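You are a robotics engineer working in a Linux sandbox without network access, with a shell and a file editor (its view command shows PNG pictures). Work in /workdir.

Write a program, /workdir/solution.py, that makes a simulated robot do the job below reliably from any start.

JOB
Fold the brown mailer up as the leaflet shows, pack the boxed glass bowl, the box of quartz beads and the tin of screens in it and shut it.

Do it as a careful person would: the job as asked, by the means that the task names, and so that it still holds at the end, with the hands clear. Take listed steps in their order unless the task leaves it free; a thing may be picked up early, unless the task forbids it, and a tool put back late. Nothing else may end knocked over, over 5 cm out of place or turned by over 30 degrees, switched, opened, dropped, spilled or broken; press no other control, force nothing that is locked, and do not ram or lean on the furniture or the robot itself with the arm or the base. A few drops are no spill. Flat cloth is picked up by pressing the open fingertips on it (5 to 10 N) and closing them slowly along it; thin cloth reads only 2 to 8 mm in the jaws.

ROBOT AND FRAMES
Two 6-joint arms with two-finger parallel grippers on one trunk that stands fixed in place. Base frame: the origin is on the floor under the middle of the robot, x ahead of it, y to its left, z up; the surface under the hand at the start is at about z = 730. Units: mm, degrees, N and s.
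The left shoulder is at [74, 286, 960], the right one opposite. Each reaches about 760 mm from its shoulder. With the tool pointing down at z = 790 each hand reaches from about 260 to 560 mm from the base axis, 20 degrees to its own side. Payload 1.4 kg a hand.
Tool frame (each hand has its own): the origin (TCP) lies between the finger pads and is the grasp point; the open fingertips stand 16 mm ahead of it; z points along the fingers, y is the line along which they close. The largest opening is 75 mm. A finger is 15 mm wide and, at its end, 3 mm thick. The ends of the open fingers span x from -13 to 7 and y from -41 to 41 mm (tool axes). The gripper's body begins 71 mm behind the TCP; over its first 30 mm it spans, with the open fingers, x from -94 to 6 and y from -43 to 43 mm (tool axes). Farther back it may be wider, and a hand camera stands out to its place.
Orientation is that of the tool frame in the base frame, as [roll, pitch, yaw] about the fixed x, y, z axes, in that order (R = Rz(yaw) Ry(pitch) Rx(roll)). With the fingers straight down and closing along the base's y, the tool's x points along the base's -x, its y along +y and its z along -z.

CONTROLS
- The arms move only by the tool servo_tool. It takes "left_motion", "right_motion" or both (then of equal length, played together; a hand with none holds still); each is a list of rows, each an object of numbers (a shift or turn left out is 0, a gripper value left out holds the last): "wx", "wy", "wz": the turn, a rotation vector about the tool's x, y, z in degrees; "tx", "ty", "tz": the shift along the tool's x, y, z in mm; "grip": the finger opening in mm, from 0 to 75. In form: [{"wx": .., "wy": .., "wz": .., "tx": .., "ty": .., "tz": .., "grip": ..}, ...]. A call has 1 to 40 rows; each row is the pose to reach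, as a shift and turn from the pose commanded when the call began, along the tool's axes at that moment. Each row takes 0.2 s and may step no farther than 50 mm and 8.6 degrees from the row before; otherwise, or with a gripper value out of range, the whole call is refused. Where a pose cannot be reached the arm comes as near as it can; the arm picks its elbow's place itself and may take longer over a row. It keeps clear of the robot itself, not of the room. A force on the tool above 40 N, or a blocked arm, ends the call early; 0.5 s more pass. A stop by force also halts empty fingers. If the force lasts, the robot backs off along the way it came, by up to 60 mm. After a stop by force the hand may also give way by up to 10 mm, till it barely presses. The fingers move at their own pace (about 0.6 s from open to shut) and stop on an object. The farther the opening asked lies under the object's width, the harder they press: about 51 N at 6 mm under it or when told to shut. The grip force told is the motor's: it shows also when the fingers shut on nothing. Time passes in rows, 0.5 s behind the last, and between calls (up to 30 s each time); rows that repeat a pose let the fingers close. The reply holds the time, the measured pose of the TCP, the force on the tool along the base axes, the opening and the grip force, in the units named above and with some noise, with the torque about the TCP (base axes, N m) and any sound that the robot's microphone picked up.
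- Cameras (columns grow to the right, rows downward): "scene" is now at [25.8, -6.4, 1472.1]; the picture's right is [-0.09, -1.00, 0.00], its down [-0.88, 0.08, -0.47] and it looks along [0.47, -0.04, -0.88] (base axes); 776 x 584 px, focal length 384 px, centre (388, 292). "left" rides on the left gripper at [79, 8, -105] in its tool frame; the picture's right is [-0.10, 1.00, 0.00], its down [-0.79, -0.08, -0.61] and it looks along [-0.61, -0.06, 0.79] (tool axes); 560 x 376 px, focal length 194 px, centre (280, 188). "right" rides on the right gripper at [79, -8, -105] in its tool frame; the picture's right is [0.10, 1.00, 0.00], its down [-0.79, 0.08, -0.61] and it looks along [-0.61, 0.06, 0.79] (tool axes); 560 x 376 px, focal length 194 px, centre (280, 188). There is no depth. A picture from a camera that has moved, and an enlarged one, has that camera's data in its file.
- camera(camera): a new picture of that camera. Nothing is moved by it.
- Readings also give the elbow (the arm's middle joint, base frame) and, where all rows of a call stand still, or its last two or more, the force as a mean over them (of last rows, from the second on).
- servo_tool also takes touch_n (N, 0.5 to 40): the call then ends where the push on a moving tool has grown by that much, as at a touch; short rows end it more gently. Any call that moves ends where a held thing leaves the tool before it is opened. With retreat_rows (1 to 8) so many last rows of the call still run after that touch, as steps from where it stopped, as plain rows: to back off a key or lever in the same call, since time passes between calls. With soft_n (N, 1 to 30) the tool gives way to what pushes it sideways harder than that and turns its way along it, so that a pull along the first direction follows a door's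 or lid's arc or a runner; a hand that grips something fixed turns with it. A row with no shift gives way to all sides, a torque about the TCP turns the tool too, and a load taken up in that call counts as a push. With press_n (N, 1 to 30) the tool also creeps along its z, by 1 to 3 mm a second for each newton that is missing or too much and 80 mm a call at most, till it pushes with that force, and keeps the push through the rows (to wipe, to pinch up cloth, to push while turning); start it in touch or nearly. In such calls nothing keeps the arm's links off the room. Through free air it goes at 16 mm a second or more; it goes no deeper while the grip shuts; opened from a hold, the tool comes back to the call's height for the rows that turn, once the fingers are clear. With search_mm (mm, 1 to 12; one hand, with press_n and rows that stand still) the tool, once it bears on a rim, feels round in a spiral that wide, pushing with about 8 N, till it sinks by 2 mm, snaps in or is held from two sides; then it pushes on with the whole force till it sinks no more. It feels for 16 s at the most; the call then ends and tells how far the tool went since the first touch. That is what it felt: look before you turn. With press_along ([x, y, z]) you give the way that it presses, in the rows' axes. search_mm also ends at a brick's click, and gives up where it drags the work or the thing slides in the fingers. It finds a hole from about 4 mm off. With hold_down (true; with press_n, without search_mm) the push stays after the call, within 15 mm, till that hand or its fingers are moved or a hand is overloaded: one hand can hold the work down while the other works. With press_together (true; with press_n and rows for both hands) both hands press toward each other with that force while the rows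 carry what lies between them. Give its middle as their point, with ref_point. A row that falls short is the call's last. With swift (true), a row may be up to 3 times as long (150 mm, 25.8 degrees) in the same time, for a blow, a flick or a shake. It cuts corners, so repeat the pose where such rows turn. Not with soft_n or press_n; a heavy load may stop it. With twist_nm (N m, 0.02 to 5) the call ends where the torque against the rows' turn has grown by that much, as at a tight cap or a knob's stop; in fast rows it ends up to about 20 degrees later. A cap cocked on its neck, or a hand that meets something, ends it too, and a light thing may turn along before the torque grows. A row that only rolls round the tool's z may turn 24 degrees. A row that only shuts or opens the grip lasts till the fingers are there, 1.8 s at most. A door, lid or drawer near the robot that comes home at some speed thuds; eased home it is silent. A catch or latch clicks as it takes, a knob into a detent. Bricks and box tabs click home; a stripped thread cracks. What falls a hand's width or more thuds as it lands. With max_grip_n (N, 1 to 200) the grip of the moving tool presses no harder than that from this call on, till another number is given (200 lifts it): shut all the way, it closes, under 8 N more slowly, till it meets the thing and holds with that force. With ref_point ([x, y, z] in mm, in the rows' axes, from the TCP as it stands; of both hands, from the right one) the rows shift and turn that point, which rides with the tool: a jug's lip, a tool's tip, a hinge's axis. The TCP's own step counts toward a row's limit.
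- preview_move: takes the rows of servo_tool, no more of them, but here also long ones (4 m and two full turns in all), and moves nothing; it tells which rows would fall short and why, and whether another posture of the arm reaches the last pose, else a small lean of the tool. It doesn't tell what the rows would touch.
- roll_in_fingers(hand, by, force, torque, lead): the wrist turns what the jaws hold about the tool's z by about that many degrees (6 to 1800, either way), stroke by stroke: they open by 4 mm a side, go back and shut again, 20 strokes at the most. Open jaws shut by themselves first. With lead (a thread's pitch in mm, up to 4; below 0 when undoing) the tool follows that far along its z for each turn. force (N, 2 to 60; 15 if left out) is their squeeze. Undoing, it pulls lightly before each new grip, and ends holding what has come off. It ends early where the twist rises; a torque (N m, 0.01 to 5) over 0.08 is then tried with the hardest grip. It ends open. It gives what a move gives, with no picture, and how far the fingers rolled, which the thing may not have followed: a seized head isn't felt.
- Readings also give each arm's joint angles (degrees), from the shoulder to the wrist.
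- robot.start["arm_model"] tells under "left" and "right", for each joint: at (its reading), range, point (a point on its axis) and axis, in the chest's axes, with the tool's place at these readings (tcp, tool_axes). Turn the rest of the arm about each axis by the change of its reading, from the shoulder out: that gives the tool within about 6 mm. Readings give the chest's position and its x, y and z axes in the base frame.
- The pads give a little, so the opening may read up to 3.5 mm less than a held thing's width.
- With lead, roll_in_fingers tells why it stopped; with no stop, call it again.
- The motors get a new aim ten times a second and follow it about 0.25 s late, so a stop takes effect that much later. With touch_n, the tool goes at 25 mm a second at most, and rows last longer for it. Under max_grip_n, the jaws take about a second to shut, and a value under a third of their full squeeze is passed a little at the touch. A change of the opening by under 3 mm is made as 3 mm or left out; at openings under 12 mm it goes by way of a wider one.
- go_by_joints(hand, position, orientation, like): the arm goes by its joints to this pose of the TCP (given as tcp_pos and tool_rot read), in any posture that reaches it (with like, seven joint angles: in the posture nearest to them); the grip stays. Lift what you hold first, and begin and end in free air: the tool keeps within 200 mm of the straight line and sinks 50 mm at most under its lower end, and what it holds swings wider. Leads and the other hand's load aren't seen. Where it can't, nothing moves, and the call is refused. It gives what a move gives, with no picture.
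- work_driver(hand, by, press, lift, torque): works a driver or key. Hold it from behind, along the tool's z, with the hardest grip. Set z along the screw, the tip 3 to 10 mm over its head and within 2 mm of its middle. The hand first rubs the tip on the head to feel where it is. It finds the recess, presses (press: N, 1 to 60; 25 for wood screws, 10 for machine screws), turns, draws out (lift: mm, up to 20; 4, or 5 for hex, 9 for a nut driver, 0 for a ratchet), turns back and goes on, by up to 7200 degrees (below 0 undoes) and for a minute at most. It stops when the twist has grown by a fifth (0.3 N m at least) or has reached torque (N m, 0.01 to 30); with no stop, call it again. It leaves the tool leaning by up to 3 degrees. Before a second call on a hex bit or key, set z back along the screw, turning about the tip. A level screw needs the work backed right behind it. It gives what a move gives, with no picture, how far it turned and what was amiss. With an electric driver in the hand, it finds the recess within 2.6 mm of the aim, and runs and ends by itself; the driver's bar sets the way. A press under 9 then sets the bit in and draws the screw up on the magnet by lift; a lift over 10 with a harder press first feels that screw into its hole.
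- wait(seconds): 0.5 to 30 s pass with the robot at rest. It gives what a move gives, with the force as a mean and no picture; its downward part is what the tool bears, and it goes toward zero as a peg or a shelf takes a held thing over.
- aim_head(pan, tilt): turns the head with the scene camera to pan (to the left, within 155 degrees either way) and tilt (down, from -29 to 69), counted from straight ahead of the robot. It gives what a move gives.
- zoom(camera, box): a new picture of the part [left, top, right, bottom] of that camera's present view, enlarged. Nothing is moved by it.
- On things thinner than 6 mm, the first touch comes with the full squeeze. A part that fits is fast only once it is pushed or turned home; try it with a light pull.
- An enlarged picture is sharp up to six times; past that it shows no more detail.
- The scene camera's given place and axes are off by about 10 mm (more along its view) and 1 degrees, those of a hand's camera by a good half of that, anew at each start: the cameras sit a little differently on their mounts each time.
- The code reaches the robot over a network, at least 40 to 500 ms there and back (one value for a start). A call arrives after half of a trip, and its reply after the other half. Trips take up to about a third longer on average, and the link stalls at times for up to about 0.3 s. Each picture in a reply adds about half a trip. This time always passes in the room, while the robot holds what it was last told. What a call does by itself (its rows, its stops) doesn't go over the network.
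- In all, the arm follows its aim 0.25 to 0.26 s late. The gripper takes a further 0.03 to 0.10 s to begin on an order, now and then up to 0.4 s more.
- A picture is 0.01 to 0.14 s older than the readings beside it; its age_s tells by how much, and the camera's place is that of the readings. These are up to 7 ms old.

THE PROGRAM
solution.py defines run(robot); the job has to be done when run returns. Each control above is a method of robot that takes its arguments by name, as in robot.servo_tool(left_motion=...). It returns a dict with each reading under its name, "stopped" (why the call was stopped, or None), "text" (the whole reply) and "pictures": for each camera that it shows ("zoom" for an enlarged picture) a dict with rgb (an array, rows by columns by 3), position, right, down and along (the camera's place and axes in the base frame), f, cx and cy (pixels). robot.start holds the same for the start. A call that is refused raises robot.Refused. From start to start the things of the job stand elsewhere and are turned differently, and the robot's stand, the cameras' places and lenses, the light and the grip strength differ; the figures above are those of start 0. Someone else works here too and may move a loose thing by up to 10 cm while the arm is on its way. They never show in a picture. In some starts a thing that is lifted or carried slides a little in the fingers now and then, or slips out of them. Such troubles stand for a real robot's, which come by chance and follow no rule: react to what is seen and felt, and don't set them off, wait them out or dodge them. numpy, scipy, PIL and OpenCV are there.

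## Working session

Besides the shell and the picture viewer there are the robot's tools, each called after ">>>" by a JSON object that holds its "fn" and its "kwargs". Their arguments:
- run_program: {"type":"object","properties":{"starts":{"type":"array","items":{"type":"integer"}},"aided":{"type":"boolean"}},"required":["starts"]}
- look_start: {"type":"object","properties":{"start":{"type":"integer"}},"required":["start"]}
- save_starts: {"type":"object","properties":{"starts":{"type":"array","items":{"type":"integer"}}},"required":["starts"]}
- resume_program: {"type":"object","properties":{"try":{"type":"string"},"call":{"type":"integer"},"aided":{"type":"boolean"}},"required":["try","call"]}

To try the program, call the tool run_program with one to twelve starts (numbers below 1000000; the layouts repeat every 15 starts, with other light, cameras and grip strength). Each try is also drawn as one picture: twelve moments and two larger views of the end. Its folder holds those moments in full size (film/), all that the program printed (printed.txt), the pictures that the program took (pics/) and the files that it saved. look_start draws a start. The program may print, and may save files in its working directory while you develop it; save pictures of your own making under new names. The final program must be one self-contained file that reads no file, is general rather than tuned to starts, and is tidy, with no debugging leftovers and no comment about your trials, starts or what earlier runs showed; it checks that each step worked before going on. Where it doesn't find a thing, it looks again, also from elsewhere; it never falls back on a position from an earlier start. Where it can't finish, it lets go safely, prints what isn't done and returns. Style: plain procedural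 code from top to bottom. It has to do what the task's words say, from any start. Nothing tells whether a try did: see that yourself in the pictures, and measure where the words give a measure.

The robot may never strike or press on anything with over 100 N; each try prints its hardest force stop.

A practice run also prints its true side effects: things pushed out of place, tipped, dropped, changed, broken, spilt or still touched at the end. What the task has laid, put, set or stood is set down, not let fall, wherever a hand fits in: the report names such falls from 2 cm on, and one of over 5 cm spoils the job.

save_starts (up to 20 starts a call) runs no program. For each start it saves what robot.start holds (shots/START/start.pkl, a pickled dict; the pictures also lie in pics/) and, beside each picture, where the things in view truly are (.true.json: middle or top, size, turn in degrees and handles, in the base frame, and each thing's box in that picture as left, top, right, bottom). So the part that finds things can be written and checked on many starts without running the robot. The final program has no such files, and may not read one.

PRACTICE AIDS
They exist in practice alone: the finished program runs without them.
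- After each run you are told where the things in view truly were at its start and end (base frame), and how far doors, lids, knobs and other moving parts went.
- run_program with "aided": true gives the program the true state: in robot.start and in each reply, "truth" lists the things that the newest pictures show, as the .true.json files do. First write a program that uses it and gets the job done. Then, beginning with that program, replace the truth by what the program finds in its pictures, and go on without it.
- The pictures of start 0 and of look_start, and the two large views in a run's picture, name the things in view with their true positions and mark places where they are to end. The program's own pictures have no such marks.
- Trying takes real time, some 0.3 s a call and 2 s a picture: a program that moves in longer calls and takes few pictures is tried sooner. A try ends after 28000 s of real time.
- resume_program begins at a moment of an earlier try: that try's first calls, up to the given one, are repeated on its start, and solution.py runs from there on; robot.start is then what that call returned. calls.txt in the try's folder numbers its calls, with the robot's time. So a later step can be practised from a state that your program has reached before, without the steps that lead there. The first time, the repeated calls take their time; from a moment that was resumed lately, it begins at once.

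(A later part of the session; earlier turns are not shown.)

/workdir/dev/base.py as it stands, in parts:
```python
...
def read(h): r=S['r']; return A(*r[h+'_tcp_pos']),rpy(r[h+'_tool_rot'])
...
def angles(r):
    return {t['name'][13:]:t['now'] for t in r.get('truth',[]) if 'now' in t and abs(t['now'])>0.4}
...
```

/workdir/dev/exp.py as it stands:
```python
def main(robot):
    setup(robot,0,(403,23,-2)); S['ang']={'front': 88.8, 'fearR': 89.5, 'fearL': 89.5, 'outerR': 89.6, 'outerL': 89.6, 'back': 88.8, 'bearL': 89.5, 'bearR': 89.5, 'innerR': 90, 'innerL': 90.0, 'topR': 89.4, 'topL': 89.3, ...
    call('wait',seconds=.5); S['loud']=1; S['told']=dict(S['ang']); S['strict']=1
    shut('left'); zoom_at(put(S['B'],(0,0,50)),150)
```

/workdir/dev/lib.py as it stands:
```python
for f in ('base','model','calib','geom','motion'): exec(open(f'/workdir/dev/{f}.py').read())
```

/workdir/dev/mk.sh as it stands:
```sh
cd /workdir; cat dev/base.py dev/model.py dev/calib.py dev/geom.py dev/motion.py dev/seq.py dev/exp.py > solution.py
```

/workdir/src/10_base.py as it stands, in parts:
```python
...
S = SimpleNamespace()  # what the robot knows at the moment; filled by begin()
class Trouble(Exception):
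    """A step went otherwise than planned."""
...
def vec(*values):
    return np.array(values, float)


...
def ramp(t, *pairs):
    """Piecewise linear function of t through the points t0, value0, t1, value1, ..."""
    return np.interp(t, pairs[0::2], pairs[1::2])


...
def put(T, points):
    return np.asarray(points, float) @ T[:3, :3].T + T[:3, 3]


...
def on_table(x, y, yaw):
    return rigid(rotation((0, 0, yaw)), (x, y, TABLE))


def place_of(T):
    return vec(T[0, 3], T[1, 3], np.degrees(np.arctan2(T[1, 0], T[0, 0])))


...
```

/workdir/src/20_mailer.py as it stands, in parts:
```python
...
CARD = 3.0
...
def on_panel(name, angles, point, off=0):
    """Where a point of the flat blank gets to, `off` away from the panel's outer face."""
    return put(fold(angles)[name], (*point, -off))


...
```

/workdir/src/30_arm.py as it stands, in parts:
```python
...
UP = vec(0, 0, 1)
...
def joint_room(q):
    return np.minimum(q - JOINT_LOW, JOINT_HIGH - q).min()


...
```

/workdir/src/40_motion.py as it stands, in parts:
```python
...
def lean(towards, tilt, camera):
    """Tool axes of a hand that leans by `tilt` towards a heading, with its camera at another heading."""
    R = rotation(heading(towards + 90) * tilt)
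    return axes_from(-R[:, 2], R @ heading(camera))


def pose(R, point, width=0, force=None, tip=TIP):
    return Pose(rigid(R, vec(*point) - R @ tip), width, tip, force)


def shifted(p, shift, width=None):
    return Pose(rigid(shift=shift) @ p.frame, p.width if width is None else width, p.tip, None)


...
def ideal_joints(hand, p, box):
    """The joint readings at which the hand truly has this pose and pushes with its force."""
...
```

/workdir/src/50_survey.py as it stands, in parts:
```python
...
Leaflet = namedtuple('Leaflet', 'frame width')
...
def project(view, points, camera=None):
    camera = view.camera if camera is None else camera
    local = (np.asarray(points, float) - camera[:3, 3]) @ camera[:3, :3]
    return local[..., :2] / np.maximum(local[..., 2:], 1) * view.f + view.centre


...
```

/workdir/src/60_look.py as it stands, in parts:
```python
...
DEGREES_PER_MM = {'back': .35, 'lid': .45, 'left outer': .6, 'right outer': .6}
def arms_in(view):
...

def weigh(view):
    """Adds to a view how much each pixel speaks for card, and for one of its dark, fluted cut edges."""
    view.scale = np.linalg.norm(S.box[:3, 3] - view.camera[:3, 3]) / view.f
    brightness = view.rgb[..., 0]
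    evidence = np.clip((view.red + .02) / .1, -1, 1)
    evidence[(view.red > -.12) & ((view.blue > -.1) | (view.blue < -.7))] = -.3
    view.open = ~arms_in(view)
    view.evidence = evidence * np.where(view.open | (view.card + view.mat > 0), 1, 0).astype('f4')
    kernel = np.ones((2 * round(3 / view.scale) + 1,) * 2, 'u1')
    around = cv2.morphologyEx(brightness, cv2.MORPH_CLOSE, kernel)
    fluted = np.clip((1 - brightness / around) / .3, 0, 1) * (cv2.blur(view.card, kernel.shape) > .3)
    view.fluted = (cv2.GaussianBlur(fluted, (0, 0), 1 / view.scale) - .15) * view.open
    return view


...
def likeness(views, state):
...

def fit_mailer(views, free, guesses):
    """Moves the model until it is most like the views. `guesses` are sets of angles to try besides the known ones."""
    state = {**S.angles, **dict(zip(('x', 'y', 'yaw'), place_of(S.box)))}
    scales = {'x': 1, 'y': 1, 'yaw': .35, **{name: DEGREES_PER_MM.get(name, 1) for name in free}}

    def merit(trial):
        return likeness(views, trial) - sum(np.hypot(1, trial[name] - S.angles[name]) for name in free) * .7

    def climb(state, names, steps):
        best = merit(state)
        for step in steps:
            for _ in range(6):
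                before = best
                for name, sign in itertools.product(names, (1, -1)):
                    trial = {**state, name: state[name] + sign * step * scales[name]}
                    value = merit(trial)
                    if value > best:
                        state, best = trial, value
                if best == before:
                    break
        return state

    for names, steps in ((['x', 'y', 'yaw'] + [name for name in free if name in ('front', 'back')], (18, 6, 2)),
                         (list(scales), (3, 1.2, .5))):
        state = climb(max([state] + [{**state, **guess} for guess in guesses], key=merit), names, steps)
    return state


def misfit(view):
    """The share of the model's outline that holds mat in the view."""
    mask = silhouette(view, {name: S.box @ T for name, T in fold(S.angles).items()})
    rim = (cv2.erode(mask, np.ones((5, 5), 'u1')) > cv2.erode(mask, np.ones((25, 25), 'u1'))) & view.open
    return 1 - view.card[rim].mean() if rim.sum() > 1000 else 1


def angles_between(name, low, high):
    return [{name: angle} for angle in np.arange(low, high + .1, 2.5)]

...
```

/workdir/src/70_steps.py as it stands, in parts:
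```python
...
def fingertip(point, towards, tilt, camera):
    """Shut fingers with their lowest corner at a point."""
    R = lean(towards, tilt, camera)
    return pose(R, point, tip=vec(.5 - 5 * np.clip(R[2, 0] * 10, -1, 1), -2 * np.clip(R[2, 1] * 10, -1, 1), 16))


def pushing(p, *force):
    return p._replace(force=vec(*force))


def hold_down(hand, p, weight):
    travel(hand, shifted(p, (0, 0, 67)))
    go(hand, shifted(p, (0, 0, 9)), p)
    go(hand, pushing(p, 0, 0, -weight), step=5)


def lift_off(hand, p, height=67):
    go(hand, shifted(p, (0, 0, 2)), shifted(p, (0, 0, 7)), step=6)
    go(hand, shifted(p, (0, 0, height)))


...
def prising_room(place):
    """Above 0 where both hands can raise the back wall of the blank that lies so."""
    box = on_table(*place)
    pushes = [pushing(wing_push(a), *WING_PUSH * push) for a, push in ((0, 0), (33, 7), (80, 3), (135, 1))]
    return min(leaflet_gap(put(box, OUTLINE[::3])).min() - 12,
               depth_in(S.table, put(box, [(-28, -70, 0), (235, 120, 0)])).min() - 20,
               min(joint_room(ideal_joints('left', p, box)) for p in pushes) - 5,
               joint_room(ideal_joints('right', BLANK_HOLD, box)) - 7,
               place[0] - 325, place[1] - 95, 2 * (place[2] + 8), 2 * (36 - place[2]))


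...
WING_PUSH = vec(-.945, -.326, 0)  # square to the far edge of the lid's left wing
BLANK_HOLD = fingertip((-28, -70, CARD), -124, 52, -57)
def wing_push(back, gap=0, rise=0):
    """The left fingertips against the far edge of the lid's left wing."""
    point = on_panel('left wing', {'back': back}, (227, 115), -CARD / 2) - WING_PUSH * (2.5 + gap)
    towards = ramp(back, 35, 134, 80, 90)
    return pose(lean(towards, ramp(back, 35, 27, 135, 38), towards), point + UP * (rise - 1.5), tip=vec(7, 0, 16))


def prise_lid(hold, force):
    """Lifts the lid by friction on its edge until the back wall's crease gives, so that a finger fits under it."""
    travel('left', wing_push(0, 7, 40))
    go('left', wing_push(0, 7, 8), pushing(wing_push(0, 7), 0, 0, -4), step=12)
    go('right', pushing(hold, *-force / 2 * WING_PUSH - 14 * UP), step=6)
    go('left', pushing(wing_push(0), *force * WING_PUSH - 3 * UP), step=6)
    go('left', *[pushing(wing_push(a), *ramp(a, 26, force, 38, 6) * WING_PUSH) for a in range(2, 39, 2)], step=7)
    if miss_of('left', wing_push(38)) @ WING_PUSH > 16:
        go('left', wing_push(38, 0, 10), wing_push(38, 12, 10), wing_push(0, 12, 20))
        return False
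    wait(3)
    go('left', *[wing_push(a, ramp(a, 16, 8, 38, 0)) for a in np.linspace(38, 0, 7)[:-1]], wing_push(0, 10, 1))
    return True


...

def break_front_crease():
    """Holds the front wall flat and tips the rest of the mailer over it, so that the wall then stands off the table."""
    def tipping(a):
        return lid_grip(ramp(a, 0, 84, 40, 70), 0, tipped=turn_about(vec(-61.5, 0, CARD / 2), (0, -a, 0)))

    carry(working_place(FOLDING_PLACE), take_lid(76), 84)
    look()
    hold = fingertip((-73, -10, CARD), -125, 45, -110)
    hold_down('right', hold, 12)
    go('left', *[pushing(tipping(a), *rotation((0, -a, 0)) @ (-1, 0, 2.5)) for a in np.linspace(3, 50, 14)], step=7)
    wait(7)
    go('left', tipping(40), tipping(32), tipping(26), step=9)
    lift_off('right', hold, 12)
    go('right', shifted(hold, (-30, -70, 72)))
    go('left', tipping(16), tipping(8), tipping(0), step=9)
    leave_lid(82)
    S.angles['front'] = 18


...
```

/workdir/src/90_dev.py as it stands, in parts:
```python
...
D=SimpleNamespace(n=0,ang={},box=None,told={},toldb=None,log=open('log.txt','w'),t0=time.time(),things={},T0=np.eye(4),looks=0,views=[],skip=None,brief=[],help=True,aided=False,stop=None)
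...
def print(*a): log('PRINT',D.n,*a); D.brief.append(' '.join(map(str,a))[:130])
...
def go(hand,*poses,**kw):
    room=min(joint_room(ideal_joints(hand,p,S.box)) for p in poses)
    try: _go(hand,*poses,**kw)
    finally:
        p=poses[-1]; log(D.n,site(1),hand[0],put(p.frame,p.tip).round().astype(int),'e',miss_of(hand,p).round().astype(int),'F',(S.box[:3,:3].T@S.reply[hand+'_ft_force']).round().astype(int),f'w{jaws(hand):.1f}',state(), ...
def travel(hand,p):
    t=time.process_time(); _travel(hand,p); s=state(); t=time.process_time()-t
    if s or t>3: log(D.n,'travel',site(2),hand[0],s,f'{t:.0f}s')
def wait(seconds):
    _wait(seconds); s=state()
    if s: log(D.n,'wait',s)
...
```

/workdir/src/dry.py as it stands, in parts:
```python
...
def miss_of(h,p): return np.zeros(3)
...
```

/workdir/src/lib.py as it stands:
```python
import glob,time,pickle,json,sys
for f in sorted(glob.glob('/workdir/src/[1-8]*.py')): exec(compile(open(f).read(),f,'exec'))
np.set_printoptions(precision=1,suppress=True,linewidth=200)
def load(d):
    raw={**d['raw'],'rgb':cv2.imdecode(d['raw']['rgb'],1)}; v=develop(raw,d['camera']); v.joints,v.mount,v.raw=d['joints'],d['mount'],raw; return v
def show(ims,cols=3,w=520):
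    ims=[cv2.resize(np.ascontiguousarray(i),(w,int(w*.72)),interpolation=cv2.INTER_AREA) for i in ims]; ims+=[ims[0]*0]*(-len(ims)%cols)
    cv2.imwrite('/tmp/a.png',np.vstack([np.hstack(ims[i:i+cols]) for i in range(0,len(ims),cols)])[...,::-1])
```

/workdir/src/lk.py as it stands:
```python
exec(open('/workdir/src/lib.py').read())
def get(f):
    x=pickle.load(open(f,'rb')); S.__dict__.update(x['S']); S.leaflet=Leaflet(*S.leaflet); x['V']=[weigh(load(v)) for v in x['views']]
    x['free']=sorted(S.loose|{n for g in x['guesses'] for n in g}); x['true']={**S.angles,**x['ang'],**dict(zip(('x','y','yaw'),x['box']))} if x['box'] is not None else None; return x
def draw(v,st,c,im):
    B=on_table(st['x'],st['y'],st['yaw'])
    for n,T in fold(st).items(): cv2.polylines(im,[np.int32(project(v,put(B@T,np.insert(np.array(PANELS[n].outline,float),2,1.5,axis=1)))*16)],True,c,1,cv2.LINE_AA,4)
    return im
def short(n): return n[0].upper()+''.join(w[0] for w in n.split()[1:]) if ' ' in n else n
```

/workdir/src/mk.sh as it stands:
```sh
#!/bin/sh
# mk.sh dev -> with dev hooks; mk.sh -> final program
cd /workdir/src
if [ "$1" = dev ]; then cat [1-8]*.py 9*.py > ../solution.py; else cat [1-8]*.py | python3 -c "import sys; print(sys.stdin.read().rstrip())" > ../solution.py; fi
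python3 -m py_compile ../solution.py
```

```bash
cd /workdir; python3 - <<'E'
s=open('src/70_steps.py').read()
a=s.index('def prise_lid('); b=s.index('def break_front_crease')
new='''def pad_push(back, gap=0, rise=0):
    """The pad of the open left hand's far finger against the same edge, its lowest corner first."""
    point = on_panel('left wing', {'back': back}, (230.6, 105), -CARD / 2) - WING_PUSH * (2 + gap)
    return pose(lean(97, 28, 118), point + UP * (rise - 1.5), 75, tip=vec(7, -37.5, 16))


def prise_lid(force):
    """Lifts the lid by friction on its edge. Too hard a push would crease the lid instead of the back wall."""
    go('left', pad_push(0, 7, 8), pushing(pad_push(0, 7), 0, 0, -4), step=12)
    go('left', pushing(pad_push(0), *force * WING_PUSH - 3 * UP), step=7)
    go('left', *[pushing(pad_push(a), *force * WING_PUSH) for a in range(4, 37, 4)], step=14)
    held = miss_of('left', pad_push(36)) @ WING_PUSH < 12
    if held:
        wait(3)
    go('left', pad_push(36, 0, 6), pad_push(36, 14, 6), pad_push(0, 14, 45))
    return held


def break_back_crease():
    """Leaves the lid off the table, so that a finger fits under it."""
    holds = [fingertip((20, y, CARD), -118, 45, -85) for y in (44, 15, -15, -45)]
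    hold = next((p for p in holds if joint_room(ideal_joints('right', p, S.box)) > 7), BLANK_HOLD)
    hold_down('right', hold, 12)
    go('right', pushing(hold, *-2 * WING_PUSH - 12 * UP), step=6)
    travel('left', pad_push(0, 7, 40))
    broken = any(prise_lid(force) for force in (6, 6.7, 7.4))
    lift_off('right', hold)
    if not broken:
        raise Trouble('the finger slipped off the lid')
    S.angles['back'] = 7


def raise_back_wall():
    def push(a):
        return pushing(wing_push(a, 0, -15), *WING_PUSH * ramp(a, 30, 6, 60, 3, 135, 1.3) - UP * ramp(a, 90, 0, 135, 1.3))

    if S.angles['back'] < 5:
        break_back_crease()
    start = max(6, S.angles['back'] - 9)
    hold_down('right', BLANK_HOLD, 12)
    travel('left', shifted(wing_push(start, 14, -12), (25, 40, 25)))
    go('left', wing_push(start, 14, -12))
    go('left', push(start), step=5)
    go('left', *map(push, np.arange(start + 3, 135, 4)), step=10)
    wait(9)
    go('left', *[wing_push(a, 0, -15) for a in range(130, 60, -10)], shifted(wing_push(70, 5), (10, 70, 20)))
    S.angles['back'] = 80
    lift_off('right', BLANK_HOLD)


'''
s=s[:a]+new+s[b:]
s=s.replace("pushes = [pushing(wing_push(a), *WING_PUSH * push) for a, push in ((0, 0), (33, 7), (80, 3), (135, 1))]","pushes = [pad_push(0, 7), wing_push(6, 14), pushing(wing_push(80), *3 * WING_PUSH), wing_push(135)]")
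open('src/70_steps.py','w').write(s)
E
cat > /tmp/t1.py <<'E'
exec(open('/workdir/src/lib.py').read())
c=pickle.load(open('/workdir/runs/083_start15/at raise the back wall.pkl','rb')); S.__dict__.update(c['S']); S.leaflet=Leaflet(*S.leaflet)
R=lean(97,28,118); print(R[:,1]@WING_PUSH, -np.sign(R[:,1]@WING_PUSH))
for place in [(385,126,9),(387,184,23),(372,105,11),(363,138,6),(359,217,11),(411,212,9),(399,120,29),(440,250,10),(440,262,30),(350,280,0),(380,100,-8)]:
    box=on_table(*place)
    print(place,[round(joint_room(ideal_joints('left',p,box))) for p in (pad_push(0,7),pad_push(0,14,45),pushing(pad_push(0),*7*WING_PUSH),pushing(pad_push(36),*7*WING_PUSH),wing_push(6,14),shifted(wing_push(6, 14, -12), (25, 40, 25)))])
E
python3 /tmp/t1.py; cat > src/95_exp.py <<'E'
D.skip=('083_start17','raise the back wall'); D.stop='crease the front wall'
E
sh src/mk.sh dev
```

```text
-0.9786911292259409 1.0
(385, 126, 9) [-33, -38, -30, -20, 35, 19]
(387, 184, 23) [-15, -20, 0, 15, 52, 42]
(372, 105, 11) [-22, -27, -18, 7, 45, 34]
(363, 138, 6) [-29, -34, -25, -15, 41, 26]
(359, 217, 11) [-27, -32, -24, -14, 44, 27]
(411, 212, 9) [-55, -59, -51, -41, 6, -24]
(399, 120, 29) [27, 20, 31, 30, 61, 56]
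(440, 250, 10) [-72, -77, -69, -59, -27, -42]
(440, 262, 30) [-42, -46, -38, -28, 24, 1]
(350, 280, 0) [-46, -52, -43, -34, 25, -18]
(380, 100, -8) [-60, -64, -56, -46, -15, -29]
```

```bash
cd /workdir; sed -i 's/tip=vec(7, -37.5, 16)/tip=vec(7, 37.5, 16)/' src/70_steps.py; python3 /tmp/t1.py; sh src/mk.sh dev
```

```text
-0.9786911292259409 1.0
(385, 126, 9) [22, 12, 27, 21, 35, 19]
(387, 184, 23) [43, 35, 40, 30, 52, 42]
(372, 105, 11) [35, 28, 37, 28, 45, 34]
(363, 138, 6) [29, 22, 30, 22, 41, 26]
(359, 217, 11) [33, 23, 28, 19, 44, 27]
(411, 212, 9) [-20, -26, -16, 2, 6, -24]
(399, 120, 29) [54, 46, 51, 40, 61, 56]
(440, 250, 10) [-38, -43, -34, -26, -27, -42]
(440, 262, 30) [6, -15, 13, 17, 24, 1]
(350, 280, 0) [4, -16, 9, 2, 25, -18]
(380, 100, -8) [-26, -31, -22, -14, -15, -29]
```

>>> {"fn": "resume_program", "kwargs": {"try": "083_start17", "call": 165, "aided": true}}

```text
start 17: the program ran to its end; ended at 405 s after 31 calls; force stops 0; side effects: none; picture: runs/089_start17/film.png
truly, at the start (base frame, mm): brown mailer middle [489.0, 275.0, 731.0], turned -74.0 degrees; boxed glass bowl middle [507.0, -167.0, 742.0], turned 54.0 degrees; brown mailer inside top [493.0, 276.0, 733.0], turned -74.0 degrees; box of quartz beads middle [413.0, -118.0, 739.0], turned -29.0 degrees; tin of screens middle [433.0, 16.0, 739.0], turned 64.0 degrees; brown mailer front wall middle [400.0, 250.0, 731.0], turned to 0.0 degrees (shut 90.0, open 0.0); brown mailer right front ear middle [435.0, 132.0, 731.0], turned to -0.0 degrees (shut 90.0, open 0.0); brown mailer left front ear middle [367.0, 367.0, 731.0], turned to -0.0 degrees (shut 90.0, open 0.0); brown mailer right outer wall middle [525.0, 150.0, 731.0], turned to 0.0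 degrees (shut 90.0, open 0.0); brown mailer left outer wall middle [453.0, 400.0, 731.0], turned to 0.0 degrees (shut 90.0, open 0.0); brown mailer right wall top middle [535.0, 117.0, 731.0], turned to 0.0 degrees (shut 90.0, open 0.0); brown mailer left wall top middle [444.0, 434.0, 731.0], turned to 0.0 degrees (shut 90.0, open 0.0); brown mailer right inner wall middle [545.0, 84.0, 731.0], turned to 0.0 degrees (shut 90.0, open 0.0); brown mailer back wall middle [579.0, 301.0, 731.0], turned to -0.0 degrees (shut 90.0, open 0.0); brown mailer left inner wall middle [434.0, 467.0, 731.0], turned to 0.0 degrees (shut 90.0, open 0.0); brown mailer right back ear middle [611.0, 183.0, 731.0], turned to 0.0 degrees (shut 90.0, open 0.0)
truly, at the end (base frame, mm): brown mailer middle [383.0, 181.0, 731.0], turned -65.0 degrees; boxed glass bowl middle [334.0, -352.0, 742.0], turned -1.0 degrees; brown mailer inside top [387.0, 183.0, 733.0], turned -65.0 degrees; box of quartz beads middle [516.0, -283.0, 739.0], turned -1.0 degrees; tin of screens middle [399.0, -261.0, 739.0], turned 89.0 degrees; brown mailer left lid wing middle [423.0, 322.0, 850.0], turned to 1.5 degrees (shut 90.0, open 0.0); brown mailer left inner wall middle [298.0, 361.0, 732.0], turned to -0.0 degrees (shut 90.0, open 0.0); brown mailer right inner wall middle [468.0, 1.0, 732.0], turned to -0.0 degrees (shut 90.0, open 0.0); brown mailer left wall top middle [313.0, 330.0, 732.0], turned to -0.0 degrees (shut 90.0, open 0.0); brown mailer right lid wing middle [518.0, 122.0, 850.0], turned to 0.2 degrees (shut 90.0, open 0.0); brown mailer right wall top middle [453.0, 32.0, 732.0], turned to -0.2 degrees (shut 90.0, open 0.0); brown mailer left back ear middle [395.0, 322.0, 760.0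], turned to 0.2 degrees (shut 90.0, open 0.0); brown mailer left outer wall middle [328.0, 299.0, 732.0], turned to 0.1 degrees (shut 90.0, open 0.0); brown mailer right outer wall middle [439.0, 63.0, 732.0], turned to 0.1 degrees (shut 90.0, open 0.0); brown mailer right back ear middle [499.0, 100.0, 760.0], turned to 0.1 degrees (shut 90.0, open 0.0); brown mailer right front ear middle [352.0, 31.0, 732.0], turned to 0.0 degrees (shut 90.0, open 0.0)
truly, parts that move: brown mailer front wall turns from 90 (shut) to 0 (open) degrees: 0 at the start, 0 to 0 on the way, 0 at the end; brown mailer right front ear turns from 90 (shut) to 0 (open) degrees: -0 at the start, -0 to -0 on the way, 0 at the end; brown mailer left front ear turns from 90 (shut) to 0 (open) degrees: -0 at the start, -0 to 0.2 on the way, 0.2 at the end; brown mailer right outer wall turns from 90 (shut) to 0 (open) degrees: 0 at the start, 0 to 0.1 on the way, 0.1 at the end; brown mailer left outer wall turns from 90 (shut) to 0 (open) degrees: 0 at the start, 0 to 0.4 on the way, 0.1 at the end; brown mailer right wall top turns from 90 (shut) to 0 (open) degrees: 0 at the start, -0.2 to 0 on the way, -0.2 at the end; brown mailer left wall top turns from 90 (shut) to 0 (open) degrees: 0 at the start, 0 to 0 on the way, -0 at the end; brown mailer right inner wall turns from 90 (shut) to 0 (open) degrees: 0 at the start, 0 to 0 on the way, -0 at the end
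Not done: could not (dev stop) crease the front wall, nor do what follows it.
```

```bash
cd /workdir; sed 's/  */ /g' $(ls -d runs/* | tail -1)/log.txt | cut -c1-150 | head -40
```

```text
STEP 165 raise the back wall clock 320 real 414 cpu 1 [386.7 183.6 23.2]
TRY 1 raise the back wall
166 travel hold_down:1132<break_back_crease:1347 r box[387 183 24] 0s
167 hold_down:1133 r [20 44 3] e [ 0 -1 1] F [-5 -2 2] w0.0 
168 hold_down:1134 r [20 44 3] e [-2 -3 -5] F [-3 -2 16] w0.0 
169 break_back_crease:1348 r [20 44 3] e [-1 -2 -4] F [-7 -6 16] w0.0 
171 prise_lid:1333 l [239 108 0] e [-4 3 -1] F [-5 2 6] w75.0 
172 prise_lid:1334 l [232 106 0] e [-2 2 -1] F [9 5 7] w75.0 
173 prise_lid:1335 l [200 106 99] e [-28 -6 -5] F [ 8 -1 -1] w75.0 lid=-2 
174 prise_lid:1339 l [246 110 45] e [-1 0 1] F [-8 2 0] w75.0 
175 prise_lid:1333 l [239 108 0] e [-4 3 -1] F [-3 1 7] w75.0 
176 prise_lid:1334 l [232 106 0] e [-3 1 -2] F [3 5 6] w75.0 
177 prise_lid:1335 l [200 106 99] e [-4 -1 -3] F [11 2 0] w75.0 back=26 Lw=6 lid=13 
179 prise_lid:1339 l [246 110 45] e [-1 0 1] F [-9 1 1] w75.0 back=7 Lw=1 lid=-2 
180 lift_off:1138 r [20 44 10] e [ 0 0 -2] F [ 3 2 -3] w0.0 
181 lift_off:1139 r [20 44 70] e [ 0 0 -2] F [ 7 4 -3] w0.0 
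183 hold_down:1133 r [-28 -70 3] e [ 0 -1 0] F [-4 -1 3] w0.0 
184 hold_down:1134 r [-28 -70 3] e [-4 -2 -5] F [-5 -3 14] w0.0 
186 raise_back_wall:1366 l [242 120 5] e [-1 -1 -2] F [ 7 -1 -3] w0.0 
187 raise_back_wall:1367 l [228 116 2] e [ 3 0 -1] F [3 5 0] w0.0 
189 raise_back_wall:1368 l [-49 116 106] e [-2 1 -1] F [ 4 -1 1] w0.0 back=130 Lw=4 lid=8 box[382 184 26] 
191 raise_back_wall:1370 l [135 187 176] e [1 1 0] F [-3 -1 -1] w0.0 back=73 Lw=2 lid=1 
192 lift_off:1138 r [-28 -70 10] e [ 1 0 -1] F [ 0 0 -4] w0.0 
193 lift_off:1139 r [-28 -70 70] e [ 0 0 -2] F [ 0 1 -3] w0.0 
LOOK 1 196 ok e [0.1 0.6 0.1] back=73+1 1s 
PRINT 196 Not done: could not (dev stop) crease the front wall, nor do what follows it.
END 196 clock 404 real 568 cpu 3 {'Lfe': 0, 'Li': 0, 'Lt': 0, 'Lo': 0, 'front': 0, 'Lbe': 0, 'back': 73, 'Lw': 2, 'lid': 1, 'Ro': 0, 'Rfe': 0, 'Rt': 0
```

```bash
cd /workdir; python3 - <<'E'
s=open('src/70_steps.py').read()
s=s.replace("for a in range(4, 37, 4)], step=14)","for a in range(2, 37, 2)], step=7)").replace("(6, 6.7, 7.4)","(6.2, 6.6, 7, 7.4)")
open('src/70_steps.py','w').write(s)
E
for s in 16 18 22 24 27; do echo == $s; grep -B1 "^HANDITEM" runs/083_start$s/log.txt | grep "ITEM" | sed 's/  */ /g; s/boxed glass//; s/box of quartz//; s/of screens//' | awk '{printf "%s%s", $0, (NR%2?" || ":"\n")}' | cut -c1-170; done; echo; cat src/50_survey.py | sed -n 1,130p
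```

```text
== 16
ITEM 57 tin  [263.6 -35.5 3.7] [-0.6 2.1 -0. ] || HANDITEM 60 tin  [259.9 -27.2 1.8] [-4.3 10.4 -0. ]
ITEM 62 tin  [263.6 -35.5 -40.9] [-0.6 2. 0. ] || HANDITEM 65 tin  [252.3 -24.6 50.3] [-11.9 13. -0. ]
ITEM 67 tin  [263.6 -35.5 3.7] [-0.6 2.1 -0. ] || HANDITEM 70 tin  [256.3 -27.7 -36.8] [-7.9 9.8 0. ]
ITEM 79 tin  [263.6 -35.5 -40.9] [-0.6 2. 0. ] || HANDITEM 82 tin  [252.2 -25.2 45.8] [-12. 12.4 -0. ]
ITEM 84 tin  [263.6 -35.5 3.7] [-0.6 2.1 -0. ] || HANDITEM 87 tin  [261.1 -26.8 7.8] [-3.1 10.8 -0. ]
ITEM 89 tin  [263.6 -35.5 -40.9] [-0.6 2. 0. ] || HANDITEM 92 tin  [252.1 -25.5 45.4] [-12.1 12. -0. ]
ITEM 101 tin  [263.6 -35.5 3.7] [-0.6 2.1 -0. ] || HANDITEM 104 tin  [260.9 -27. 6.2] [-3.3 10.6 -0. ]
ITEM 118  bowl [ 415. -129. -20.8] [-0.8 1.4 -0.4] || HANDITEM 121  bowl None None
ITEM 123  bowl [ 415. -129.1 -20.8] [-0.8 1.4 -0.4] || HANDITEM 126  bowl None None
ITEM 128  bowl [ 415. -129. -20.8] [-0.8 1.4 -0.4] || HANDITEM 131  bowl None None
ITEM 140  bowl [ 415. -129. -20.8] [-0.8 1.4 -0.4] || HANDITEM 143  bowl [ 403.7 -134.2 -20.8] [-12.1 -3.7 -0.3]
ITEM 145  bowl [ 415. -129.1 -20.8] [-0.8 1.4 -0.4] || HANDITEM 148  bowl [ 405.5 -134.7 -21.1] [-10.3 -4.3 -0.6]
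ITEM 150  bowl [ 415. -129.1 -20.8] [-0.8 1.4 -0.4] || HANDITEM 153  bowl None None
ITEM 162  bowl [ 415. -129. -20.8] [-0.8 1.4 -0.4] || HANDITEM 165  bowl None None
ITEM 167  bowl [ 415. -129.1 -20.8] [-0.8 1.4 -0.4] || HANDITEM 170  bowl None None
ITEM 172  bowl [ 415. -129.1 -20.8] [-0.8 1.4 -0.4] || HANDITEM 175  bowl [ 403.8 -134.1 -20.4] [-12. -3.6 0. ]
ITEM 443  bowl [ 394.5 -152.5 -17.4] [-0.5 1.2 -0. ] || HANDITEM 446  bowl [ 394. -154.9 -17. ] [-1. -1.2 0.4]
ITEM 460  beads [ 294.8 -283.7 45. ] [-1.3 2.4 -0.6] || HANDITEM 463  beads [ 291.4 -286.2 44.7] [-4.7 -0.1 -0.9]
HANDITEM 481 tin  [ 414.9 -264.8 63.9] [-6.4 2.1 0. ] || 
== 18
ITEM 57 tin  [404.5 -39.2 3.2] [-0.2 1.6 -0. ] || HANDITEM 60 tin  [406.4 -38.9 69.7] [ 1.7 1.9 -0. ]
ITEM 75  bowl [556.8 -58.3 50.1] [-1. 0.6 0.2] || HANDITEM 78  bowl [561. -56. 50.] [3.2 2.9 0.1]
ITEM 93  beads [ 446.1 -164. 56.9] [-0.5 1.8 -0. ] || HANDITEM 96  beads [ 450.2 -164.4 57.5] [3.6 1.4 0.6]
ITEM 467  bowl [ 510.8 -259.9 -0.2] [-1.1 1.8 0.1] || HANDITEM 470  bowl [ 510.7 -259.9 0.9] [-1.3 1.8 1.2]
ITEM 484  beads [ 437.7 -300.3 89.1] [-1. 2. -0.6] || HANDITEM 487  beads [ 438.1 -302.5 89.7] [-0.6 -0.2 -0. ]
ITEM 501 tin  [ 392. -258.8 -87.1] [-1. 2.3 -0. ] || HANDITEM 504 tin  [ 392.6 -263. 8.2] [-0.3 -2. 0. ]
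== 22
ITEM 51  beads [276.3 -47.1 -26.2] [1.5 1.1 0.6] || HANDITEM 54  beads [267.9 -59.8 -22.8] [ -6.9 -11.7 4. ]
ITEM 56  beads [276.3 -47.1 -26.2] [1.5 1. 0.6] || HANDITEM 59  beads [269.2 -59.9 -23.9] [ -5.6 -11.8 2.9]
ITEM 61  beads [276.2 -47.1 -26.2] [1.5 1.1 0.6] || HANDITEM 64  beads [268.7 -59.9 -25.5] [ -6.1 -11.7 1.3]
ITEM 73  beads [276.3 -47.1 -26.3] [1.5 1. 0.5] || HANDITEM 76  beads [268.8 -59.9 -25.4] [ -6. -11.8 1.4]
ITEM 78  beads [276.2 -47.1 -26.2] [1.5 1.1 0.6] || HANDITEM 81  beads [268.8 -59.5 -25.6] [ -6. -11.3 1.2]
ITEM 83  beads [276.3 -47.1 -26.3] [1.5 1. 0.5] || HANDITEM 86  beads [275.3 -45.4 -25.3] [0.5 2.8 1.5]
ITEM 101  bowl [377.7 -53.2 -87.6] [1. 1.2 0.2] || HANDITEM 104  bowl [375.8 -53.1 -86.8] [-0.9 1.2 1. ]
ITEM 119 tin  [ 469.7 -169.5 37.1] [1.6 1.8 0. ] || HANDITEM 122 tin  [ 466.6 -171.3 43.8] [-1.4 -0. 0. ]
ITEM 395  bowl [ 468.5 -306.6 0.2] [ 1.7 1.3 -0. ] || HANDITEM 398  bowl [ 473.2 -309.6 -0.2] [ 6.4 -1.7 -0.3]
ITEM 412  beads [ 378.8 -257.1 -90. ] [ 1.5 1.8 -0.1] || HANDITEM 415  beads [ 379.6 -258. -89.7] [2.3 1. 0.1]
ITEM 429 tin  [ 321.2 -307.9 -11.4] [ 1.6 1.3 -0. ] || HANDITEM 432 tin  [ 323. -316.6 26.7] [ 3.4 -7.5 0. ]
== 24
ITEM 57  bowl [379.3 -41.8 -32.5] [-2.2 2.1 -0.7] || HANDITEM 60  bowl [380. -42.5 -32.2] [-1.5 1.4 -0.3]
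ITEM 75 tin  [ 447.9 -166.5 -87.7] [-2.9 1.2 -0. ] || HANDITEM 78 tin  [ 444.7 -176.1 -16.3] [-6.1 -8.3 0. ]
ITEM 80 tin  [ 447.8 -166.5 -20. ] [-3. 1.3 0. ] || HANDITEM 83 tin  [ 448.6 -166.7 6. ] [-2.2 1.1 0. ]
ITEM 361  bowl [ 366.6 -346.9 -0.7] [-3.6 1.9 -0.9] || HANDITEM 364  bowl [ 368.1 -349.3 -0.6] [-2.1 -0.6 -0.9]
ITEM 378  beads [ 406.3 -244.5 62.5] [-3.5 2.1 -0.7] || HANDITEM 381  beads [ 401.7 -244.7 62.9] [-8.1 1.9 -0.3]
ITEM 396 tin  [ 517.3 -277.1 -87.8] [-3.6 1. 0. ] || HANDITEM 399 tin  [ 517. -283.1 3.3] [-4. -5. -0.]
== 27
ITEM 58  bowl [424.3 -81.3 -79.2] [-0.1 1. 0.3] || HANDITEM 61  bowl [426. -79.3 -79.2] [1.6 3. 0.2]
ITEM 76  beads [ 270.8 -108. 1.9] [0.2 1.5 0.3] || HANDITEM 79  beads [ 268.4 -124.4 -5.2] [ -2.2 -15. -6.8]
ITEM 81  beads [ 270.8 -108. 1.9] [0.2 1.5 0.3] || HANDITEM 84  beads [ 270.1 -124.8 -3.4] [ -0.5 -15.4 -5. ]
ITEM 86  beads [ 270.8 -108. 1.9] [0.2 1.5 0.3] || HANDITEM 89  beads [ 269.8 -124.9 -5. ] [ -0.8 -15.4 -6.6]
ITEM 98  beads [ 270.8 -108. 1.9] [0.2 1.5 0.3] || HANDITEM 101  beads [ 267.3 -124. -16.6] [ -3.3 -14.6 -18.2]
ITEM 103  beads [ 270.8 -108. 1.9] [0.2 1.5 0.3] || HANDITEM 106  beads [ 267.4 -123.4 -16.5] [ -3.2 -14. -18.1]
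ITEM 108  beads [ 270.8 -108. 1.9] [0.2 1.5 0.3] || HANDITEM 111  beads [ 267.5 -124. -15.9] [ -3.1 -14.5 -17.5]
ITEM 120  beads [ 270.8 -108. 1.9] [0.2 1.5 0.3] || HANDITEM 123  beads [ 269.8 -124.9 -3.7] [ -0.8 -15.5 -5.2]
ITEM 125  beads [ 270.8 -108. 1.9] [0.2 1.5 0.3] || HANDITEM 128  beads [ 267.2 -123.7 -17.8] [ -3.5 -14.3 -19.4]
ITEM 130  beads [ 270.8 -108. 1.9] [0.2 1.5 0.3] || HANDITEM 133  beads [ 269. -124.9 -7.8] [ -1.6 -15.5 -9.3]
ITEM 143 tin  [ 423.5 -178.5 -4.4] [ 0.6 0.7 -0. ] || HANDITEM 146 tin  [ 422.2 -178.7 33. ] [-0.7 0.5 -0. ]
ITEM 417  bowl [ 375.1 -265.4 1.6] [ 0.7 1.2 -0.3] || HANDITEM 420  bowl [ 377.8 -268. 1.4] [ 3.4 -1.4 -0.5]
ITEM 434  beads [265.9 -99.9 3.3] [0.2 1.5 0.3] || HANDITEM 437  beads [ 264.7 -116.5 -0.5] [ -1. -15.1 -3.4]
ITEM 439  beads [265.9 -99.9 3.3] [0.2 1.5 0.3] || HANDITEM 442  beads [ 263.8 -116.9 -4.3] [ -1.9 -15.5 -7.3]
ITEM 444  beads [265.9 -99.9 3.2] [0.2 1.5 0.3] || HANDITEM 447  beads [ 263.7 -116.4 -3.3] [ -2. -15. -6.2]
ITEM 456  beads [265.9 -99.9 3.3] [0.2 1.5 0.3] || HANDITEM 459  beads [ 263.6 -116.9 -5. ] [ -2.1 -15.5 -7.9]
ITEM 461  beads [265.9 -99.9 3.3] [0.2 1.5 0.3] || HANDITEM 464  beads [ 263.4 -116.8 -5.7] [ -2.3 -15.4 -8.7]
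ITEM 466  beads [265.9 -99.9 3.3] [0.2 1.5 0.3] || HANDITEM 469  beads [ 263.8 -117. -4.7] [ -1.9 -15.6 -7.6]
ITEM 478  beads [265.9 -99.9 3.3] [0.2 1.5 0.4] || HANDITEM 481  beads [ 264.6 -115.9 0. ] [ -1.1 -14.5 -2.9]
ITEM 483  beads [265.9 -99.9 3.2] [0.2 1.5 0.3] || HANDITEM 486  beads [ 263.6 -116.8 -6. ] [ -2.1 -15.4 -8.9]
ITEM 488  beads [265.9 -99.9 3.3] [0.2 1.5 0.3] || HANDITEM 491  beads [ 263.5 -116.9 -6.6] [ -2.2 -15.5 -9.5]
ITEM 500  beads [265.9 -99.9 3.3] [0.2 1.5 0.3] || HANDITEM 503  beads [ 262.5 -116.3 -9.6] [ -3.2 -14.9 -12.6]
ITEM 505  beads [265.9 -99.9 3.3] [0.2 1.5 0.4] || HANDITEM 508  beads [ 264.1 -116.7 -3.6] [ -1.6 -15.3 -6.6]
ITEM 510  beads [265.9 -99.9 3.3] [0.2 1.5 0.4] || HANDITEM 513  beads [ 264.7 -116.2 -0.5] [ -1. -14.8 -3.4]

# ---------------------------------------------------------------------------------------------- pictures

MAP_STEP, MAP_CORNER, MAP_SIZE = 3, vec(120, -720), (310, 500)
Leaflet = namedtuple('Leaflet', 'frame width')


def given_camera(picture):
    return rigid(np.array([picture['right'], picture['down'], picture['along']]).T, picture['position'])


def develop(picture, camera):
    """A picture with its colours balanced on the mat and sorted into card and mat."""
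    rgb = cv2.GaussianBlur(picture['rgb'].astype('f4'), (0, 0), .8) + 4
    red, blue = np.log(rgb[..., 0] / rgb[..., 1]), np.log(rgb[..., 2] / rgb[..., 1])
    green = (red < -.12) & (red > -.42) & (blue < -.02) & (blue > -.35)
    if green.mean() > .01:
        red_cast, blue_cast = np.median(red[green]) + .23, np.median(blue[green]) + .14
        rgb = rgb / np.exp([red_cast, 0, blue_cast]).astype('f4')
        red, blue = red - red_cast, blue - blue_cast
    return SimpleNamespace(rgb=rgb, red=red, blue=blue, camera=camera, given=given_camera(picture), f=picture['f'],
                           centre=vec(picture['cx'], picture['cy']) - .5,
                           card=((red > .08) & (blue < -.12) & (blue > -.62)).astype('f4'),
                           mat=((red < -.12) & (red > -.45) & (blue < 0)).astype('f4'))


def project(view, points, camera=None):
    camera = view.camera if camera is None else camera
    local = (np.asarray(points, float) - camera[:3, 3]) @ camera[:3, :3]
    return local[..., :2] / np.maximum(local[..., 2:], 1) * view.f + view.centre


def back_project(view, pixels, z):
    rays = np.insert((np.asarray(pixels, float) - view.centre) / view.f, 2, 1, axis=-1) @ view.camera[:3, :3].T
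    return view.camera[:3, 3] + rays * (z - view.camera[2, 3]) / rays[..., 2:]


def sample(image, pixels, outside=0):
    return map_coordinates(image, [pixels[..., 1], pixels[..., 0]], order=1, cval=outside)


def scene_view():
    picture = call('camera', camera='scene')['pictures']['scene']
    S.overview = develop(picture, S.scene_error @ given_camera(picture))
    return S.overview


def close_view(points):
    """An enlarged picture of the head camera that holds these points."""
    pixels = project(S.overview, points, S.scene_error @ S.overview.given)
    size = vec(*S.overview.card.shape[::-1])
    span = size * np.clip((np.ptp(pixels, axis=0) / size).max(), 1 / 6, 1)
    corner = np.clip((pixels.min(axis=0) + pixels.max(axis=0) - span) / 2, 0, size - span)
    picture = call('zoom', camera='scene', box=[*map(float, corner), *map(float, corner + span)])['pictures']['zoom']
    return develop(picture, S.scene_error @ given_camera(picture))


def hand_picture(hand, picture):
    view = develop(picture, None)
    view.joints = read_joints(hand)
    view.mount = inverse(arm_at(hand, view.joints).tool) @ view.given
    view.camera = true_arm(hand, view.joints).tool @ view.mount @ nudge(S.error[hand][12:])
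    return view


def hand_view(hand):
    wait(.5)
    return hand_picture(hand, call('camera', camera=hand)['pictures'][hand])


def table_map(view, image):
    """The image as seen from straight above: rows go along x, columns along y."""
    cells = np.indices(MAP_SIZE).transpose(1, 2, 0) * MAP_STEP + MAP_CORNER
    return sample(image, project(view, np.insert(cells, 2, TABLE, axis=-1)))


def map_points(mask):
    return np.float32(np.argwhere(mask) * MAP_STEP + MAP_CORNER)


def largest_patch(mask):
    count, labels, stats, _ = cv2.connectedComponentsWithStats(mask.astype('u1'))
    return labels == 1 + stats[1:, cv2.CC_STAT_AREA].argmax() if count > 1 else mask


def opened(mask, size):
    return cv2.morphologyEx(mask.astype('u1'), cv2.MORPH_OPEN, np.ones((size, size), 'u1')) > 0


# ---------------------------------------------------------------------------------------------- the room

def find_table(view):
    mat = opened(table_map(view, view.mat) > .5, 3)
    if mat.sum() * MAP_STEP ** 2 < 1e5:
        raise Trouble('the table is not in view')
    return cv2.boxPoints(cv2.minAreaRect(map_points(mat)))


def find_leaflet(view):
    """The large pale sheet on the table; its frame lies at the middle of its front edge."""
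    brightness = view.rgb[..., 1]
    pale = (brightness > 1.35 * np.median(brightness[view.mat > 0])) & (np.abs(view.red) < .09)
    table = np.zeros(MAP_SIZE, 'u1')
    cv2.fillPoly(table, [np.int32((S.table - MAP_CORNER) / MAP_STEP)[:, ::-1]], 1)
    mask = (table_map(view, pale.astype('f4')) > .5) & (cv2.erode(table, np.ones((9, 9), 'u1')) > 0)
    patch = largest_patch(cv2.morphologyEx(mask.astype('u1'), cv2.MORPH_CLOSE, np.ones((3, 3), 'u1')))
    if patch.sum() * MAP_STEP ** 2 < 8e3:
        raise Trouble('the leaflet is not in view')
    points = map_points(patch)
    foot = max((((points @ heading(a)[:2] < (points @ heading(a)[:2]).min() + 9).sum(), a) for a in range(-40, 41)))[1]
    along = put(inverse(on_table(0, 0, foot)), np.insert(points, 2, TABLE, axis=1))
    edge = along[along[:, 0] < along[:, 0].min() + 25]
    left, width = edge[:, 1].max() + MAP_STEP, max(420, np.ptp(edge[:, 1]))
    return Leaflet(on_table(0, 0, foot) @ rigid(shift=(edge[:, 0].min() - MAP_STEP, left - width / 2, 0)), width)


def find_blank(view):
    """Slides the blank's shape over the table, turned every way."""
    evidence = cv2.resize(table_map(view, view.card - view.mat), None, fx=.5, fy=.5, interpolation=cv2.INTER_AREA)
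    step, reach = 2 * MAP_STEP, 60
    evidence = cv2.copyMakeBorder(evidence, reach, reach, reach, reach, cv2.BORDER_CONSTANT)
    best = (-np.inf,)
    for yaw in range(-180, 180, 2):
        shape = np.zeros((2 * reach + 1,) * 2, 'u1')
        for panel in PANELS.values():
            corners = np.array(panel.outline) @ rotation((0, 0, yaw))[:2, :2].T / step + reach
            cv2.fillPoly(shape, [np.int32(corners[:, ::-1] * 16)], 1, shift=4)
        template = 2 * np.float32(shape) - cv2.dilate(shape, np.ones((7, 7), 'u1'))
        _, score, _, (column, row) = cv2.minMaxLoc(cv2.matchTemplate(evidence, template, cv2.TM_CCORR))
        best = max(best, (score / np.abs(template).sum(), row, column, yaw))
    if best[0] < .4:
```

```bash
cd /workdir; python3 - <<'E'
s=open('src/60_look.py').read()
a=s.index('def fit_mailer'); b=s.index('def misfit')
new='''def fit_mailer(views, free, guesses):
    """Moves the model until it is most like the views. `guesses` are sets of angles to try besides the known ones."""
    state = {**S.angles, **dict(zip(('x', 'y', 'yaw'), place_of(S.box)))}
    scales = {'x': 1, 'y': 1, 'yaw': .35, **{name: DEGREES_PER_MM.get(name, 1) for name in free}}
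    guessed = {name for guess in guesses for name in guess}

    def merit(trial):
        changes = {name: abs(trial[name] - S.angles[name]) for name in free}
        return likeness(views, trial) - sum(.7 * change if name in guessed else 2 * change + .3 * change ** 2
                                            for name, change in changes.items())

    def best_of(state, options):
        return max([state] + [{**state, **option} for option in options], key=merit)

    def climb(state, names, steps):
        best = merit(state)
        for step in steps:
            for _ in range(6):
                before = best
                for name, sign in itertools.product(names, (1, -1)):
                    trial = {**state, name: state[name] + sign * step * scales[name]}
                    value = merit(trial)
                    if value > best:
                        state, best = trial, value
                if best == before:
                    break
        return state

    state = climb(best_of(state, guesses), ['x', 'y', 'yaw'] + ['back'] * ('back' in free), (18, 6, 2))
    for names in {tuple(guess) for guess in guesses}:
        state = best_of(state, [guess for guess in guesses if tuple(guess) == names])
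    for name in free:
        state = best_of(state, [{name: state[name] + change * scales[name]} for change in range(-14, 15, 2)])
    return climb(state, list(scales), (2, 1, .5))


'''
s=s[:a]+new+s[b:]
s=s.replace('''    view.open = ~arms_in(view)
''','''    on_leaflet = leaflet_in(view)
    evidence[on_leaflet] = np.minimum(evidence[on_leaflet], 0)
    view.open = ~arms_in(view)
''')
s=s.replace('''def weigh(view):''','''def leaflet_in(view):
    """The pixels that have the leaflet, with its brown drawings, behind them."""
    mask, half = np.zeros(view.card.shape, 'u1'), S.leaflet.width / 2
    corners = put(S.leaflet.frame, [(0, half, 0), (0, -half, 0), (193, -half, 265), (193, half, 265)])
    if ((corners - view.camera[:3, 3]) @ view.camera[:3, 2]).min() > 50:
        cv2.fillConvexPoly(mask, np.int32(project(view, corners)), 1)
    return mask > 0


def weigh(view):''')
open('src/60_look.py','w').write(s)
E
cat > src/lkall.py <<'E'
exec(open('/workdir/src/lk.py').read())
cv2.setNumThreads(1)
pat=sys.argv[1]; part=int(sys.argv[2]); n=bad=0; t0=time.time()
for f in sorted(glob.glob(f'/workdir/runs/{pat}/look*.pkl'))[part::2]:
    x=get(f)
    if x['true'] is None or not (x['free'] or x['guesses']): continue
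    st=fit_mailer(x['V'],x['free'],x['guesses']); T=x['true']; n+=1
    e={k:st[k]-T[k] for k in ['x','y','yaw']+x['free']}
    w={k:v for k,v in e.items() if abs(v)>(3.5 if k in 'xy' else 1.7 if k=='yaw' else 4 if k in('front','back') else 10 if k[-3:] in('top','ner','uck') else 7.5)}
    if w: bad+=1; print(f[14:-4].replace('start',''),(x['what'] or '')[:24],*[f'{short(k)}={T[k]:.0f}{v:+.0f}(k{S.angles.get(k,0):.0f})' for k,v in w.items()],flush=True)
print(n,bad,round((time.time()-t0)/n,1))
E
(python3 src/lkall.py '083_*' 0 > /tmp/o0 & python3 src/lkall.py '083_*' 1 > /tmp/o1; wait; sort /tmp/o0 /tmp/o1)
```

```text
083_16/look21 lock the left side wall Li=89+15(k90)
083_18/look08 crease the front wall front=-9-6(k18)
083_18/look28 lock the left side wall Li=88+15(k90)
083_18/look37 shut the lid Lw=92-12(k92)
083_22/look17 lock the left side wall Li=90+14(k90)
083_22/look25 shut the lid Lw=91-10(k91)
083_23/look12 lock the right side wall Rfe=90+8(k89)
083_23/look13 lock the left side wall Lbe=90-8(k80) Li=91+14(k90)
083_23/look21 shut the lid Lw=92-10(k94) Rw=91-9(k91)
083_24/look16 lock the left side wall Li=87+14(k90)
083_24/look25 shut the lid Lw=91-8(k91) Rw=91-10(k92)
083_27/look18 lock the left side wall Li=90+15(k90)
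60 5 0.8
64 7 0.7
```

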